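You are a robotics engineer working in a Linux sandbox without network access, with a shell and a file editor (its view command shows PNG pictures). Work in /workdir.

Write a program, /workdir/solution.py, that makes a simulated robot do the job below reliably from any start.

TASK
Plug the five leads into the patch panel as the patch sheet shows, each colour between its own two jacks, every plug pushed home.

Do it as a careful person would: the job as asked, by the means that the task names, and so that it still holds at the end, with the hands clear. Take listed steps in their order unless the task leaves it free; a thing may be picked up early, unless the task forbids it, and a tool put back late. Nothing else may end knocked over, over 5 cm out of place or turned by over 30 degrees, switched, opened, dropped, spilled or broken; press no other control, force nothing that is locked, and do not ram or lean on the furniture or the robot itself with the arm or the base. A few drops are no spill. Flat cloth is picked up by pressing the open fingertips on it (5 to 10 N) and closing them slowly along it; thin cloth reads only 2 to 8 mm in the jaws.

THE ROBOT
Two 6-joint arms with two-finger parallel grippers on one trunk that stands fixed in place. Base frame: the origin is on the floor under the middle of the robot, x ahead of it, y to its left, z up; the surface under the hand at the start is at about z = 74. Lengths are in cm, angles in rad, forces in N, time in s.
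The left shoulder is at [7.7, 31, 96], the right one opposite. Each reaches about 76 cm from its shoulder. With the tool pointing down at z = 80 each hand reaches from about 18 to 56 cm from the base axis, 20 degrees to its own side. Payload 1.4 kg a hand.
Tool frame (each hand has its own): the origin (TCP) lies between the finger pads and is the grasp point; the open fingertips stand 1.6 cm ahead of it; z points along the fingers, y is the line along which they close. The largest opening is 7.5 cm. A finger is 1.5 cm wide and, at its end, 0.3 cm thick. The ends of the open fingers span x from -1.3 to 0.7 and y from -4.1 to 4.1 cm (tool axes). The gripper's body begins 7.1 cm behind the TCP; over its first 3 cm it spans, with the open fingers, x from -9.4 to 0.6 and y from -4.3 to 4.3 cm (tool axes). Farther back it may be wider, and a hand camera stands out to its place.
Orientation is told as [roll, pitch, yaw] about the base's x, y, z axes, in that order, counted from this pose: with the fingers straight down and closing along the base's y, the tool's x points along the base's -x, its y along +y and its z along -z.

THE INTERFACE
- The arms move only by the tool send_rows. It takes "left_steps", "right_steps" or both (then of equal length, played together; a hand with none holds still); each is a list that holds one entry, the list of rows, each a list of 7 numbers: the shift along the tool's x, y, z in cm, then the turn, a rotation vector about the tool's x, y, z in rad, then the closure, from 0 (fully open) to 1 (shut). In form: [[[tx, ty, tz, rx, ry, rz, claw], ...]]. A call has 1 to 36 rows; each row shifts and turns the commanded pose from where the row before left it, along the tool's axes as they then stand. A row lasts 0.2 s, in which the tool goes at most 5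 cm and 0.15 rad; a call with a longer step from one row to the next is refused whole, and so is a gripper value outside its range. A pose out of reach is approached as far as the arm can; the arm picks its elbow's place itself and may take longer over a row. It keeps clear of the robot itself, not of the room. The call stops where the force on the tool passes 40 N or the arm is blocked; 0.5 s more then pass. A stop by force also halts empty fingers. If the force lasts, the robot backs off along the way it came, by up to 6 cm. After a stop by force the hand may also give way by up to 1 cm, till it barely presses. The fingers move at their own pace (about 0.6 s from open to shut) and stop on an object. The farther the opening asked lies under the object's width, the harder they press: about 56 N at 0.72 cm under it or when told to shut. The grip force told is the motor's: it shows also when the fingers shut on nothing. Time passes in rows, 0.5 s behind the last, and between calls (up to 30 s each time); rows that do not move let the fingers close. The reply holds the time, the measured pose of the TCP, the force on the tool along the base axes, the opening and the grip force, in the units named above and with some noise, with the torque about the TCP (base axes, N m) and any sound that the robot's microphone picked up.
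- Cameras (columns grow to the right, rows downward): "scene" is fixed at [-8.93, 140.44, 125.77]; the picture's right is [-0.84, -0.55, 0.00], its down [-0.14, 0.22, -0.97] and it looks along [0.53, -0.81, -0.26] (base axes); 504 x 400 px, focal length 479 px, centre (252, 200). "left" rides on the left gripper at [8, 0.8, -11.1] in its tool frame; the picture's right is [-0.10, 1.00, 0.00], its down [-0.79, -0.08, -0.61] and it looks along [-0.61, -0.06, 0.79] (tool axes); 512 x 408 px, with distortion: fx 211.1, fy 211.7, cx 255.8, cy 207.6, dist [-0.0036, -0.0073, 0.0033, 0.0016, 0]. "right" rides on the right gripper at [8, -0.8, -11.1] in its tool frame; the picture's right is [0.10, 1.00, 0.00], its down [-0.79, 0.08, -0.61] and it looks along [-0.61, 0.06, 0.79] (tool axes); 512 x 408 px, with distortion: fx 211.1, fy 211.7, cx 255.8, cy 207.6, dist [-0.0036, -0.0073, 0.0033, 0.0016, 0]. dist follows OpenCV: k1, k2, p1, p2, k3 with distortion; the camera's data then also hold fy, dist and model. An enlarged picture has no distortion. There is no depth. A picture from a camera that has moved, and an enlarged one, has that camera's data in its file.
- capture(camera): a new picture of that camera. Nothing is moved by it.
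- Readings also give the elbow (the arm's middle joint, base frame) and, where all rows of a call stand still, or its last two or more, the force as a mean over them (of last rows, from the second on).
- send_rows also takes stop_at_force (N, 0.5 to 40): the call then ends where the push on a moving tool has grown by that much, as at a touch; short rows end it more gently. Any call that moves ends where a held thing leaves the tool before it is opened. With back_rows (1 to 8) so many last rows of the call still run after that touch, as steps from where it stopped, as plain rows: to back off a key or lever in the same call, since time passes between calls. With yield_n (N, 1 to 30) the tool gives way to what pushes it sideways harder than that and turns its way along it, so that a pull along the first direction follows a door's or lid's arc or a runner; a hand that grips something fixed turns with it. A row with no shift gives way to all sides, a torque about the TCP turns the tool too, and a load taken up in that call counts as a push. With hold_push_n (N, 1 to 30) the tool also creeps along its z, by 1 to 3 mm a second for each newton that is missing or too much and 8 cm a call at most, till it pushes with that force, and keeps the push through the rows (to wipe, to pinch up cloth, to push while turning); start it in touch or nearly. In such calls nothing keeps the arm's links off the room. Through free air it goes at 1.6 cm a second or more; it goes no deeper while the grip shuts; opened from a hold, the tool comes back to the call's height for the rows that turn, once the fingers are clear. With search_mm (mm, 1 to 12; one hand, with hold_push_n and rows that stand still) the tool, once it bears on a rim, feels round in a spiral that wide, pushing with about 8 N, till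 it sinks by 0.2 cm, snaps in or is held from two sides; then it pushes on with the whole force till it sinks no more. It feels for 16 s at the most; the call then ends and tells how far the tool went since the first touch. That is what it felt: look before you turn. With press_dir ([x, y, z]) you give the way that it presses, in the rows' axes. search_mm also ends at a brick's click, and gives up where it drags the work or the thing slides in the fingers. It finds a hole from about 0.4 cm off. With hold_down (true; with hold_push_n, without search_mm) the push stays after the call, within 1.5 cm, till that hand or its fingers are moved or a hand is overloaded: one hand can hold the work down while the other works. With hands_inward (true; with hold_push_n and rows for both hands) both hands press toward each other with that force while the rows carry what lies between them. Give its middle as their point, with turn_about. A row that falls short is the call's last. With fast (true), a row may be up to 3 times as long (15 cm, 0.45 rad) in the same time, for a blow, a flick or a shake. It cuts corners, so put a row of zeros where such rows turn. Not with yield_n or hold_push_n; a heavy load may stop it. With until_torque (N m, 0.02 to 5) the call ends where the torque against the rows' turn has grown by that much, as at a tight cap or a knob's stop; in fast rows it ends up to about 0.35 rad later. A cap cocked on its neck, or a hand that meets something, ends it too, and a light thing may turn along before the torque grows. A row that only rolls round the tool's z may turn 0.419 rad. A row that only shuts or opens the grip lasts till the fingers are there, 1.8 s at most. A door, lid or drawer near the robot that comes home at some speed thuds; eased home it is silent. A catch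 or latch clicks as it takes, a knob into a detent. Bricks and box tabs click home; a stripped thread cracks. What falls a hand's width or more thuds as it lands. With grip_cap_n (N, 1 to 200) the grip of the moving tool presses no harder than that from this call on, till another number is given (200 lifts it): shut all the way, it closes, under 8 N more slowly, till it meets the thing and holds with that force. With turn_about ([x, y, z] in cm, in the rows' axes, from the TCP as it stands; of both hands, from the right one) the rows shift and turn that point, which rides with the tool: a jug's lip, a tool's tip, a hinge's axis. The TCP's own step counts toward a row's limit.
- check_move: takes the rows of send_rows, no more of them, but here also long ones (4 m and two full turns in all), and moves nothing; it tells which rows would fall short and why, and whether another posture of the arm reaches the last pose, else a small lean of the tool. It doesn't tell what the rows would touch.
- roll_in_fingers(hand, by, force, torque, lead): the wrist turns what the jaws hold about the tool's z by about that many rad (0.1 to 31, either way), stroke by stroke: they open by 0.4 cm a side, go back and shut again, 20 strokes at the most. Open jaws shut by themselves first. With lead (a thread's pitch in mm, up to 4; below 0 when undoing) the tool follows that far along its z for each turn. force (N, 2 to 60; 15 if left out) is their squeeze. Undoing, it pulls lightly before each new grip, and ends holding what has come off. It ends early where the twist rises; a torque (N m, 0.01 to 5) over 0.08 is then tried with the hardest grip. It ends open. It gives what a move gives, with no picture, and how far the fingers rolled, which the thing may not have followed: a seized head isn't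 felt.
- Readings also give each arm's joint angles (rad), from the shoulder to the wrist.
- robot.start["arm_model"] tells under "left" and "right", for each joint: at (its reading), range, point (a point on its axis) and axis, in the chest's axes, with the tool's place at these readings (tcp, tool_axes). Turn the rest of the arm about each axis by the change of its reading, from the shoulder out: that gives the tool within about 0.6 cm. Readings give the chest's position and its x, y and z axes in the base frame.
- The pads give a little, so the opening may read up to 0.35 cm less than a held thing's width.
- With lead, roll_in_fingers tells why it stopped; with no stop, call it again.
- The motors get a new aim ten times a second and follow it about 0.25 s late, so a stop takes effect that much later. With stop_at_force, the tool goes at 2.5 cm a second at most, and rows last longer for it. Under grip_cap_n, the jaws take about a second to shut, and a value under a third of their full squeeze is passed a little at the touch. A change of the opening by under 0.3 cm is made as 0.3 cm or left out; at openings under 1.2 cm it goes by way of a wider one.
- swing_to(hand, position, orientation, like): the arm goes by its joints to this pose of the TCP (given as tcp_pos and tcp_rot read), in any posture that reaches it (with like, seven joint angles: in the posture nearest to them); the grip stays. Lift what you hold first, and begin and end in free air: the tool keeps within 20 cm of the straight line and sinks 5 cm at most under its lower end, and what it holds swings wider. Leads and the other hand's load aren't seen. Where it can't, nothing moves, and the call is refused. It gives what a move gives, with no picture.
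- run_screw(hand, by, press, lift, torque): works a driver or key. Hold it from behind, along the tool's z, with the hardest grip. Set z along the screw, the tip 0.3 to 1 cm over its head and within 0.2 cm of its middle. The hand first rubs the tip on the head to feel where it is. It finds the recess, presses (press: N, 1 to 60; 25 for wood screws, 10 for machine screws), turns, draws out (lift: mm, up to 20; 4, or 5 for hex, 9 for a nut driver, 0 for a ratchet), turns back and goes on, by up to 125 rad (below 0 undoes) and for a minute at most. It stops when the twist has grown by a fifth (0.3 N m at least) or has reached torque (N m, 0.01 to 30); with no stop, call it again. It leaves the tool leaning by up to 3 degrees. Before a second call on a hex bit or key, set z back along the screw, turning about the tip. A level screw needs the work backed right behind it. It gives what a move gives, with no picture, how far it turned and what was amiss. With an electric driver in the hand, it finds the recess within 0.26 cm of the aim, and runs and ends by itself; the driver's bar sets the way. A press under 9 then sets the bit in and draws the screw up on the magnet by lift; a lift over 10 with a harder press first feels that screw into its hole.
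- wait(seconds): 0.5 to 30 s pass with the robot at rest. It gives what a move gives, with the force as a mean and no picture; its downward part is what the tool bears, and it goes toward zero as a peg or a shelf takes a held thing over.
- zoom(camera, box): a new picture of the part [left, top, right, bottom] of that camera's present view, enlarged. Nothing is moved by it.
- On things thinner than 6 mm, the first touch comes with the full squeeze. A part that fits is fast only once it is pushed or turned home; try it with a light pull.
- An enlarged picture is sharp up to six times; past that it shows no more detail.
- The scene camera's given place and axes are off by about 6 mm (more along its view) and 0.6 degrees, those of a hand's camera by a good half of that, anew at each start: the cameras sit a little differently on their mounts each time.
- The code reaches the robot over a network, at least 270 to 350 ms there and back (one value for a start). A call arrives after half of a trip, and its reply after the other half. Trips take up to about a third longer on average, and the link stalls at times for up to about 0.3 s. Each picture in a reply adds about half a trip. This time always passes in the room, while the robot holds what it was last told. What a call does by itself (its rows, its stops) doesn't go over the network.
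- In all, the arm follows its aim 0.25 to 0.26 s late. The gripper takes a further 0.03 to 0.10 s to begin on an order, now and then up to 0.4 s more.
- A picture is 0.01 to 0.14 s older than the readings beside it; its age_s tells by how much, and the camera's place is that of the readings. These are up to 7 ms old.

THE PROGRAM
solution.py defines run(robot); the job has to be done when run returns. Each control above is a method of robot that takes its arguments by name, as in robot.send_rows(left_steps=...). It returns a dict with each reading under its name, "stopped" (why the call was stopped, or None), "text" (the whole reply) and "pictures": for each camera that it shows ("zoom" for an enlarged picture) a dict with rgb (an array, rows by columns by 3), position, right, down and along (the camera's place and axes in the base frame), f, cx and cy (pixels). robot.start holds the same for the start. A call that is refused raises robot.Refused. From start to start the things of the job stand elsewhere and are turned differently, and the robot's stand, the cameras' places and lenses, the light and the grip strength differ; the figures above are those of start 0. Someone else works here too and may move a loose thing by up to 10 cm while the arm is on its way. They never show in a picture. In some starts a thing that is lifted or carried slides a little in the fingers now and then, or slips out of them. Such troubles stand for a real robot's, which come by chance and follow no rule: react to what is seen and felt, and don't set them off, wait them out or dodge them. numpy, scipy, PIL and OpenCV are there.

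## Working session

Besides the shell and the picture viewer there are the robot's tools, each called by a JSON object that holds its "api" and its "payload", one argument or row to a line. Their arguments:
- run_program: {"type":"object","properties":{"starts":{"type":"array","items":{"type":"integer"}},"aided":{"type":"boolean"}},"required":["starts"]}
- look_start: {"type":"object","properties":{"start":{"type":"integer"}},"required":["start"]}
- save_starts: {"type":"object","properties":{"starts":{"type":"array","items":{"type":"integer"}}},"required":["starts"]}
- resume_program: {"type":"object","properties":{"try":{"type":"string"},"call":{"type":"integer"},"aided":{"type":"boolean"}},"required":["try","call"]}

Start 0 reads:
time_s: 0.0
left_tcp_pos: [27.14, 44.92, 99.86]
left_tcp_rot: [0.012, 0.002, 0.002]
left_force: [-0.1, -0.9, 0.1]
left_ft_torque: [0.03, -0.01, 0.0]
left_gripper_width: 7.5
left_finger_force: 0.1
left_joint angles: [-0.522, 0.087, 0.0, 1.662, 1.388, 1.583, -0.522]
left_elbow: [9.7, 32.11, 122.3]
right_tcp_pos: [25.26, -47.6, 100.27]
right_tcp_rot: [-0.014, -0.007, -0.003]
right_force: [1.0, 0.3, 1.0]
right_ft_torque: [-0.02, 0.02, 0.0]
right_gripper_width: 7.5
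right_finger_force: 0.0
right_joint angles: [-0.635, 0.077, 0.0, 1.655, 1.398, 1.578, -0.634]
right_elbow: [9.19, -32.39, 122.31]
chest position: [-0.01, -0.02, 96.0]
chest axes: [[1.0, -0.0002, 0.0], [0.0002, 1.0, 0.0], [0.0, 0.0, 1.0]]
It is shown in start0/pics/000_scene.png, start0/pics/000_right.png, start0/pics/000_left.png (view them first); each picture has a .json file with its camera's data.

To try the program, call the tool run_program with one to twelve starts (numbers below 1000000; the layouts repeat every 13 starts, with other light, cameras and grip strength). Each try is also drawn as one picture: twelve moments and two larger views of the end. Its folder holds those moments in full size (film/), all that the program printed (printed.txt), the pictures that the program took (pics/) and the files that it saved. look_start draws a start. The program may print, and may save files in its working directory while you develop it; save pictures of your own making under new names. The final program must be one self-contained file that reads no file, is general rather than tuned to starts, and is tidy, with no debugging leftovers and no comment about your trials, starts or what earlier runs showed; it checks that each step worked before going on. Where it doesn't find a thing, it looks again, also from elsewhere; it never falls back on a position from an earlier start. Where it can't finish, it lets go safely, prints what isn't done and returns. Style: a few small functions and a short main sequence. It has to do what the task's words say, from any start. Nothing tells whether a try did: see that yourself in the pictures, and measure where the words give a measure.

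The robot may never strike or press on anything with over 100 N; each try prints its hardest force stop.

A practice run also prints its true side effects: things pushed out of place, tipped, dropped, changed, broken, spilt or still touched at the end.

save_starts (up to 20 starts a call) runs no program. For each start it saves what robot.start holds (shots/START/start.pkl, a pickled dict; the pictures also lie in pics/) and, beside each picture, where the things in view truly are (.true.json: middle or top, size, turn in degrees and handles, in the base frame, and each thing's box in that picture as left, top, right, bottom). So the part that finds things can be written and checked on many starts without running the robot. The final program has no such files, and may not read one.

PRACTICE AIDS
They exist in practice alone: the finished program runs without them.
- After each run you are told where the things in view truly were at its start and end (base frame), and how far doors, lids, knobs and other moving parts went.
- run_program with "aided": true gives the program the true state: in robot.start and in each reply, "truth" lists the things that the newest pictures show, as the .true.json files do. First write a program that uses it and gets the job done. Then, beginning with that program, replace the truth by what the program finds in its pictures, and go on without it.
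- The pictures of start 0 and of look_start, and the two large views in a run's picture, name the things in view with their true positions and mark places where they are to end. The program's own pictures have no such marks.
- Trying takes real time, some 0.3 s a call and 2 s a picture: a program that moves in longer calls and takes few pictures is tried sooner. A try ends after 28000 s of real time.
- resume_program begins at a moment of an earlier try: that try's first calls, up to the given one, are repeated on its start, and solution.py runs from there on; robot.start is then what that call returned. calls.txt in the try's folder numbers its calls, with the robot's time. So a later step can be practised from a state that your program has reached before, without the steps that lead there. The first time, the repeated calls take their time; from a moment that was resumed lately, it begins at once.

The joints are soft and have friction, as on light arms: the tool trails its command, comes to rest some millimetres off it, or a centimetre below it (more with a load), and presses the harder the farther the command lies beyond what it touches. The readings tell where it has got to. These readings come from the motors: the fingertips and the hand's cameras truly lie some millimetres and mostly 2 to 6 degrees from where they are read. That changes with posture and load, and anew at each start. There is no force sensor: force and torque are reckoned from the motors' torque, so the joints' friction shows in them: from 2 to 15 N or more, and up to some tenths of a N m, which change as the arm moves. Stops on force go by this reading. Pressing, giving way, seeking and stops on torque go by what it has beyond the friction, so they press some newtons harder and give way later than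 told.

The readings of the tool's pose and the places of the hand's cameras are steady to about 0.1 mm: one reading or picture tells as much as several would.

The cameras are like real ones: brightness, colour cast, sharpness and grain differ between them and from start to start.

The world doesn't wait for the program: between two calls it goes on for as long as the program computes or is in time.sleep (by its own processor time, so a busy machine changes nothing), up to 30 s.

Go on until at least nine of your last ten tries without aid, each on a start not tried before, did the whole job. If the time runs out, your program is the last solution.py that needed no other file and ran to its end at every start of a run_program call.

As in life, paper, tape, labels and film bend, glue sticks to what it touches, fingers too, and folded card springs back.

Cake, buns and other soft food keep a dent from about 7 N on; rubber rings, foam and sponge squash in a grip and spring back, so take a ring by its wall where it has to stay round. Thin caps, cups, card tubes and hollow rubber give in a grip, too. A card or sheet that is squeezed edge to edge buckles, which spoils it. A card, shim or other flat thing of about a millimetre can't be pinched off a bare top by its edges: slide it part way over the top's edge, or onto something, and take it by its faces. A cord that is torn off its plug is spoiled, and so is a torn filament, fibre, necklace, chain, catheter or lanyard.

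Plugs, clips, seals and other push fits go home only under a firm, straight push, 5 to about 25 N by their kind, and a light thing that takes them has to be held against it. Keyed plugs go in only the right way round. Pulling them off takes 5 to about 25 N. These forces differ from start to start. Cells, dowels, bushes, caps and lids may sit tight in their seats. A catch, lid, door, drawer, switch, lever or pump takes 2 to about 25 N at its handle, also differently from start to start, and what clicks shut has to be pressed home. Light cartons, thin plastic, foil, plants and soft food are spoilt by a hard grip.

```bash
cd /workdir; ls -laR . | head -50; cat start0/pics/*.json | head -150; nproc; free -g; python3 -V
```

```text
.:
total 16
drwxr-xr-x  4 agent agent 4096 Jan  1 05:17 .
drwxr-xr-x 22 root  root  4096 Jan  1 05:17 ..
drwxr-xr-x  2 agent agent 4096 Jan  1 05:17 pics
drwxr-xr-x  3 agent agent 4096 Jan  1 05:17 start0

./pics:
total 8
drwxr-xr-x 2 agent agent 4096 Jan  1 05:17 .
drwxr-xr-x 4 agent agent 4096 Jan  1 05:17 ..

./start0:
total 12
drwxr-xr-x 3 agent agent 4096 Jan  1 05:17 .
drwxr-xr-x 4 agent agent 4096 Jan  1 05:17 ..
drwxr-xr-x 2 agent agent 4096 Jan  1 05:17 pics

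./start0/pics:
total 904
drwxr-xr-x 2 agent agent   4096 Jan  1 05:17 .
drwxr-xr-x 3 agent agent   4096 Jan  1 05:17 ..
-rw-r--r-- 1 agent agent    272 Jan  1  1970 000_left.json
-rw-r--r-- 1 agent agent 281384 Jan  1  1970 000_left.png
-rw-r--r-- 1 agent agent    276 Jan  1  1970 000_right.json
-rw-r--r-- 1 agent agent 282094 Jan  1  1970 000_right.png
-rw-r--r-- 1 agent agent    197 Jan  1  1970 000_scene.json
-rw-r--r-- 1 agent agent 339784 Jan  1  1970 000_scene.png
{"position": [19.12, 45.66, 110.84], "right": [0.0986, 0.9951, 0.0113], "down": [0.7878, -0.085, 0.61], "along": [0.608, -0.0511, -0.7923], "f": 211.1, "cx": 255.8, "cy": 207.6, "fy": 211.7, "dist": [-0.0036, -0.0073, 0.0033, 0.0016, 0], "model": "radial", "age_s": 0.118}{"position": [17.04, -48.25, 111.3], "right": [-0.0922, 0.9956, -0.0148], "down": [0.7834, 0.0817, 0.6162], "along": [0.6146, 0.0452, -0.7875], "f": 211.1, "cx": 255.8, "cy": 207.6, "fy": 211.7, "dist": [-0.0036, -0.0073, 0.0033, 0.0016, 0], "model": "radial", "age_s": 0.122}{"position": [-8.93, 140.44, 125.77], "right": [-0.8377, -0.5462, 0.0], "down": [-0.143, 0.2193, -0.9651], "along": [0.5271, -0.8085, -0.2617], "f": 478.8, "cx": 252.0, "cy": 200.0, "age_s": 0.111}2
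               total        used        free      shared  buff/cache   available
Mem:               3           0           3           0           0           3
Swap:              0           0           0
Python 3.13.15
```

View /workdir/start0/pics/000_scene.png

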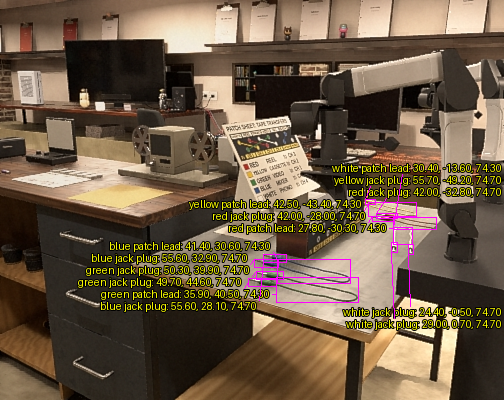

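View /workdir/start0/pics/000_left.png

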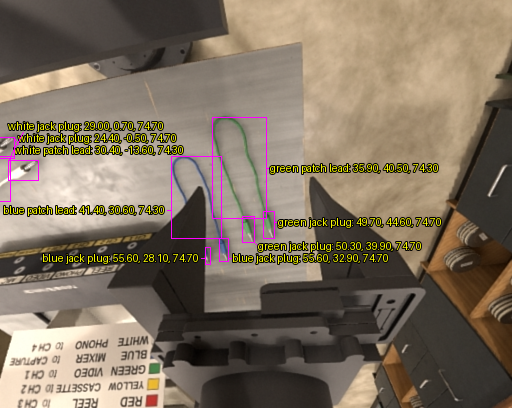

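View /workdir/start0/pics/000_right.png

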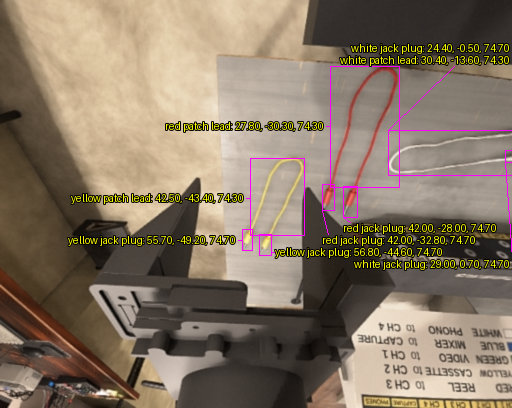

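{"api": "save_starts", "payload": {
  "starts": [0,1,2,3,4,5,6,7,8,9,10,11,12]
}}

```text
shots/0: start.pkl, pics/000_scene.true.json, pics/000_right.true.json, pics/000_left.true.json
shots/1: start.pkl, pics/000_scene.true.json, pics/000_right.true.json, pics/000_left.true.json
shots/2: start.pkl, pics/000_scene.true.json, pics/000_right.true.json, pics/000_left.true.json
shots/3: start.pkl, pics/000_scene.true.json, pics/000_right.true.json, pics/000_left.true.json
shots/4: start.pkl, pics/000_scene.true.json, pics/000_right.true.json, pics/000_left.true.json
shots/5: start.pkl, pics/000_scene.true.json, pics/000_right.true.json, pics/000_left.true.json
shots/6: start.pkl, pics/000_scene.true.json, pics/000_right.true.json, pics/000_left.true.json
shots/7: start.pkl, pics/000_scene.true.json, pics/000_right.true.json, pics/000_left.true.json
shots/8: start.pkl, pics/000_scene.true.json, pics/000_right.true.json, pics/000_left.true.json
shots/9: start.pkl, pics/000_scene.true.json, pics/000_right.true.json, pics/000_left.true.json
shots/10: start.pkl, pics/000_scene.true.json, pics/000_right.true.json, pics/000_left.true.json
shots/11: start.pkl, pics/000_scene.true.json, pics/000_right.true.json, pics/000_left.true.json
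shots/12: start.pkl, pics/000_scene.true.json, pics/000_right.true.json, pics/000_left.true.json
```

{"api": "look_start", "payload": {
  "start": 1
}}

```text
time_s: 0.0
left_tcp_pos: [24.92, 47.43, 102.93]
left_tcp_rot: [0.012, -0.002, 0.005]
left_force: [0.3, -0.3, 0.6]
left_ft_torque: [0.05, 0.03, 0.0]
left_gripper_width: 7.5
left_finger_force: 0.1
left_joint angles: [-0.637, 0.082, 0.0, 1.545, 1.508, 1.58, -0.632]
left_elbow: [9.29, 32.49, 122.29]
right_tcp_pos: [27.28, -44.73, 99.87]
right_tcp_rot: [-0.01, 0.002, -0.002]
right_force: [0.5, -0.2, 0.8]
right_ft_torque: [-0.01, -0.01, 0.01]
right_gripper_width: 7.5
right_finger_force: 0.0
right_joint angles: [-0.515, 0.089, 0.0, 1.66, 1.391, 1.581, -0.513]
right_elbow: [9.79, -32.1, 122.3]
chest position: [-0.0, 0.01, 95.99]
chest axes: [[1.0, 0.0, 0.0], [0.0, 1.0, 0.0], [0.0, 0.0, 1.0]]
pictures: runs/002_start1/pics/000_scene.png, runs/002_start1/pics/000_right.png, runs/002_start1/pics/000_left.png
```

```bash
cd /workdir; ls -R shots/0; cat shots/0/pics/000_scene.true.json; echo; python3 -c "
import pickle
s=pickle.load(open('shots/0/start.pkl','rb'))
for k,v in s.items():
    if k=='pictures':
        for c,p in v.items(): print(c,{a:(b if a!='rgb' else b.shape) for a,b in p.items()})
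    else: print(k,v)
"
```

```text
shots/0:
pics
start.pkl

shots/0/pics:
000_left.json
000_left.png
000_left.true.json
000_right.json
000_right.png
000_right.true.json
000_scene.json
000_scene.png
000_scene.true.json
{"time_s": 0.0, "things": [{"name": "red patch lead", "centre": [27.8, -30.3, 74.3], "corners": [[38.3, -32.7, 74.7], [38.3, -27.9, 74.7], [18.8, -28.4, 74.2], [18.9, -31.4, 74.2]], "top_z": 74.7, "box": [393, 217, 436, 229]}, {"name": "red jack plug", "centre": [42.0, -28.0, 74.7], "size": [1.5, 1.5, 7.8], "yaw": -90.0, "tilt": 90, "foot_top_z": [74.0, 75.5], "box": [372, 216, 393, 221]}, {"name": "red jack plug", "centre": [42.0, -32.8, 74.7], "size": [1.5, 1.5, 7.8], "yaw": -90.0, "tilt": 90, "foot_top_z": [74.0, 75.5], "box": [376, 213, 397, 218]}, {"name": "yellow patch lead", "centre": [42.5, -43.4, 74.3], "corners": [[53.3, -43.7, 74.7], [34.2, -39.4, 74.2], [34.0, -43.2, 74.2], [52.1, -48.3, 74.7]], "top_z": 74.7, "box": [368, 202, 416, 216]}, {"name": "yellow jack plug", "centre": [56.8, -44.6, 74.7], "size": [1.5, 1.5, 7.8], "yaw": -104.0, "tilt": 90, "foot_top_z": [74.0, 75.5]}, {"name": "yellow jack plug", "centre": [55.7, -49.2, 74.7], "size": [1.5, 1.5, 7.8], "yaw": -104.0, "tilt": 90, "foot_top_z": [74.0, 75.5], "box": [365, 199, 375, 204]}, {"name": "green patch lead", "centre": [35.9, 40.5, 74.3], "corners": [[46.6, 39.4, 74.7], [46.0, 44.2, 74.7], [26.9, 41.2, 74.2], [27.0, 38.1, 74.2]], "top_z": 74.7, "box": [276, 277, 358, 302]}, {"name": "green jack plug", "centre": [49.7, 44.6, 74.7], "size": [1.5, 1.5, 7.8], "yaw": -83.0, "tilt": 90, "foot_top_z": [74.0, 75.5], "box": [248, 278, 276, 286]}, {"name": "green jack plug", "centre": [50.3, 39.9, 74.7], "size": [1.5, 1.5, 7.8], "yaw": -83.0, "tilt": 90, "foot_top_z": [74.0, 75.5], "box": [256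, 271, 283, 279]}, {"name": "blue patch lead", "centre": [41.4, 30.6, 74.3], "corners": [[51.9, 28.2, 74.7], [51.9, 33.0, 74.7], [32.2, 32.0, 74.2], [32.5, 28.9, 74.2]], "top_z": 74.7, "box": [277, 259, 350, 283]}, {"name": "blue jack plug", "centre": [55.6, 32.9, 74.7], "size": [1.5, 1.5, 7.8], "yaw": -90.0, "tilt": 90, "foot_top_z": [74.0, 75.5], "box": [254, 259, 278, 267]}, {"name": "blue jack plug", "centre": [55.6, 28.1, 74.7], "size": [1.5, 1.5, 7.8], "yaw": -90.0, "tilt": 90, "foot_top_z": [74.0, 75.5], "box": [263, 254, 286, 262]}, {"name": "white patch lead", "centre": [30.4, -13.6, 74.3], "corners": [[34.1, -22.1, 74.2], [30.0, -2.9, 74.7], [25.4, -4.1, 74.7], [31.1, -22.7, 74.2]], "top_z": 74.7, "box": [393, 227, 412, 244]}, {"name": "white jack plug", "centre": [24.4, -0.5, 74.7], "size": [1.5, 1.5, 7.8], "yaw": 15.0, "tilt": 90, "foot_top_z": [74.0, 75.5], "box": [408, 244, 413, 254]}, {"name": "white jack plug", "centre": [29.0, 0.7, 74.7], "size": [1.5, 1.5, 7.8], "yaw": 15.0, "tilt": 90, "foot_top_z": [74.0, 75.5], "box": [391, 242, 397, 252]}]}
stopped None
text time_s: 0.0
left_tcp_pos: [27.14, 44.92, 99.86]
left_tcp_rot: [0.012, 0.002, 0.002]
left_force: [-0.1, -0.9, 0.1]
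left_ft_torque: [0.03, -0.01, 0.0]
left_gripper_width: 7.5
left_finger_force: 0.1
left_joint angles: [-0.522, 0.087, 0.0, 1.662, 1.388, 1.583, -0.522]
left_elbow: [9.7, 32.11, 122.3]
right_tcp_pos: [25.26, -47.6, 100.27]
right_tcp_rot: [-0.014, -0.007, -0.003]
right_force: [1.0, 0.3, 1.0]
right_ft_torque: [-0.02, 0.02, 0.0]
right_gripper_width: 7.5
right_finger_force: 0.0
right_joint angles: [-0.635, 0.077, 0.0, 1.655, 1.398, 1.578, -0.634]
right_elbow: [9.19, -32.39, 122.31]
chest position: [-0.01, -0.02, 96.0]
chest axes: [[1.0, -0.0002, 0.0], [0.0002, 1.0, 0.0], [0.0, 0.0, 1.0]]
time_s 0.0
left_tcp_pos [27.14, 44.92, 99.86]
left_tcp_rot [0.012, 0.002, 0.002]
left_force [-0.1, -0.9, 0.1]
left_ft_torque [0.03, -0.01, 0.0]
left_gripper_width 7.5
left_finger_force 0.1
left_joint angles [-0.522, 0.087, 0.0, 1.662, 1.388, 1.583, -0.522]
left_elbow [9.7, 32.11, 122.3]
right_tcp_pos [25.26, -47.6, 100.27]
right_tcp_rot [-0.014, -0.007, -0.003]
right_force [1.0, 0.3, 1.0]
right_ft_torque [-0.02, 0.02, 0.0]
right_gripper_width 7.5
right_finger_force 0.0
right_joint angles [-0.635, 0.077, 0.0, 1.655, 1.398, 1.578, -0.634]
right_elbow [9.19, -32.39, 122.31]
chest position [-0.01, -0.02, 96.0]
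chest axes [[1.0, -0.0002, 0.0], [0.0002, 1.0, 0.0], [0.0, 0.0, 1.0]]
scene {'position': array([ -8.93, 140.44, 125.77]), 'right': array([-0.8377, -0.5462,  0.    ]), 'down': array([-0.143 ,  0.2193, -0.9651]), 'along': array([ 0.5271, -0.8085, -0.2617]), 'f': 478.8, 'cx': 252.0, 'cy': 200.0, 'age_s': 0.111, 'rgb': (400, 504, 3)}
right {'position': array([ 17.04, -48.25, 111.3 ]), 'right': array([-0.0922,  0.9956, -0.0148]), 'down': array([0.7834, 0.0817, 0.6162]), 'along': array([ 0.6146,  0.0452, -0.7875]), 'f': 211.1, 'cx': 255.8, 'cy': 207.6, 'fy': 211.7, 'dist': array([-0.0036, -0.0073,  0.0033,  0.0016,  0.    ]), 'model': 'radial', 'age_s': 0.122, 'rgb': (408, 512, 3)}
left {'position': array([ 19.12,  45.66, 110.84]), 'right': array([0.0986, 0.9951, 0.0113]), 'down': array([ 0.7878, -0.085 ,  0.61  ]), 'along': array([ 0.608 , -0.0511, -0.7923]), 'f': 211.1, 'cx': 255.8, 'cy': 207.6, 'fy': 211.7, 'dist': array([-0.0036, -0.0073,  0.0033,  0.0016,  0.    ]), 'model': 'radial', 'age_s': 0.118, 'rgb': (408, 512, 3)}
arm_model {'left': {'at': [-0.5222, 0.08692, 0.0, 1.66138, 1.38823, 1.58249, -0.52098], 'range': [[-2.58309, 3.01942], [-1.53589, 2.05949], [0.0, 0.0], [0.03491, 3.05433], [-1.53589, 1.53589], [0.03491, 3.10669], [-2.05949, 2.05949]], 'point': [[6.0, 30.0, -4.09], [7.73, 31.0, 0.0], [7.73, 31.0, 0.0], [9.72, 32.14, 26.3], [31.54, 44.7, 27.88], [35.0, 46.69, 20.5], [31.57, 44.76, 16.95]], 'axis': [[0.0, 0.0, -1.0], [-0.4988, 0.8667, 0.0], [0.0, 0.0, 0.0], [-0.4988, 0.8667, 0.0], [-0.4988, 0.8667, 0.0], [0.8667, 0.4988, 0.0051], [0.0014, -0.0126, 0.9999]], 'slides': [False, False, False, False, False, False, False], 'tcp': [27.15, 44.92, 3.86], 'tool_axes': [[-1.0, -0.0013, 0.0014], [-0.0012, 0.9999, 0.0126], [-0.0014, 0.0126, -0.9999]]}, 'right': {'at': [-0.636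, 0.07679, 0.0, 1.65405, 1.39749, 1.57778, -0.63338], 'range': [[-2.58309, 3.01942], [-1.53589, 2.05949], [0.0, 0.0], [0.03491, 3.05433], [-1.53589, 1.53589], [0.03491, 3.10669], [-2.05949, 2.05949]], 'point': [[6.0, -30.0, -4.09], [7.61, -31.19, 0.0], [7.61, -31.19, 0.0], [9.24, -32.39, 26.32], [29.47, -47.32, 28.34], [32.72, -49.73, 20.99], [29.57, -47.43, 17.41]], 'axis': [[0.0, 0.0, 1.0], [0.5939, 0.8045, 0.0], [0.0, 0.0, 0.0], [0.5939, 0.8045, 0.0], [0.5939, 0.8045, 0.0], [-0.8044, 0.5939, -0.0132], [0.0065, -0.0134, -0.9999]], 'slides': [False, False, False, False, False, False, False], 'tcp': [25.25, -47.59, 4.28], 'tool_axes': [[-1.0, 0.0026, -0.0066], [0.0027, 0.9999, -0.0134], [0.0065, -0.0134, -0.9999]]}}
```

```bash
cd /workdir; mkdir -p tmp; python3 -c "
from PIL import Image
for grp,name in (([0,1,2,3],'a'),([4,5,6,7],'b'),([8,9,10,11,12],'c')):
    im=Image.new('RGB',(512*3,408*len(grp)))
    for i,s in enumerate(grp):
        for j,c in enumerate(['scene','right','left']):
            im.paste(Image.open(f'shots/{s}/pics/000_{c}.png'),(512*j,408*i))
    im.save(f'tmp/m_{name}.png')
"
```

```text
(no output)
```

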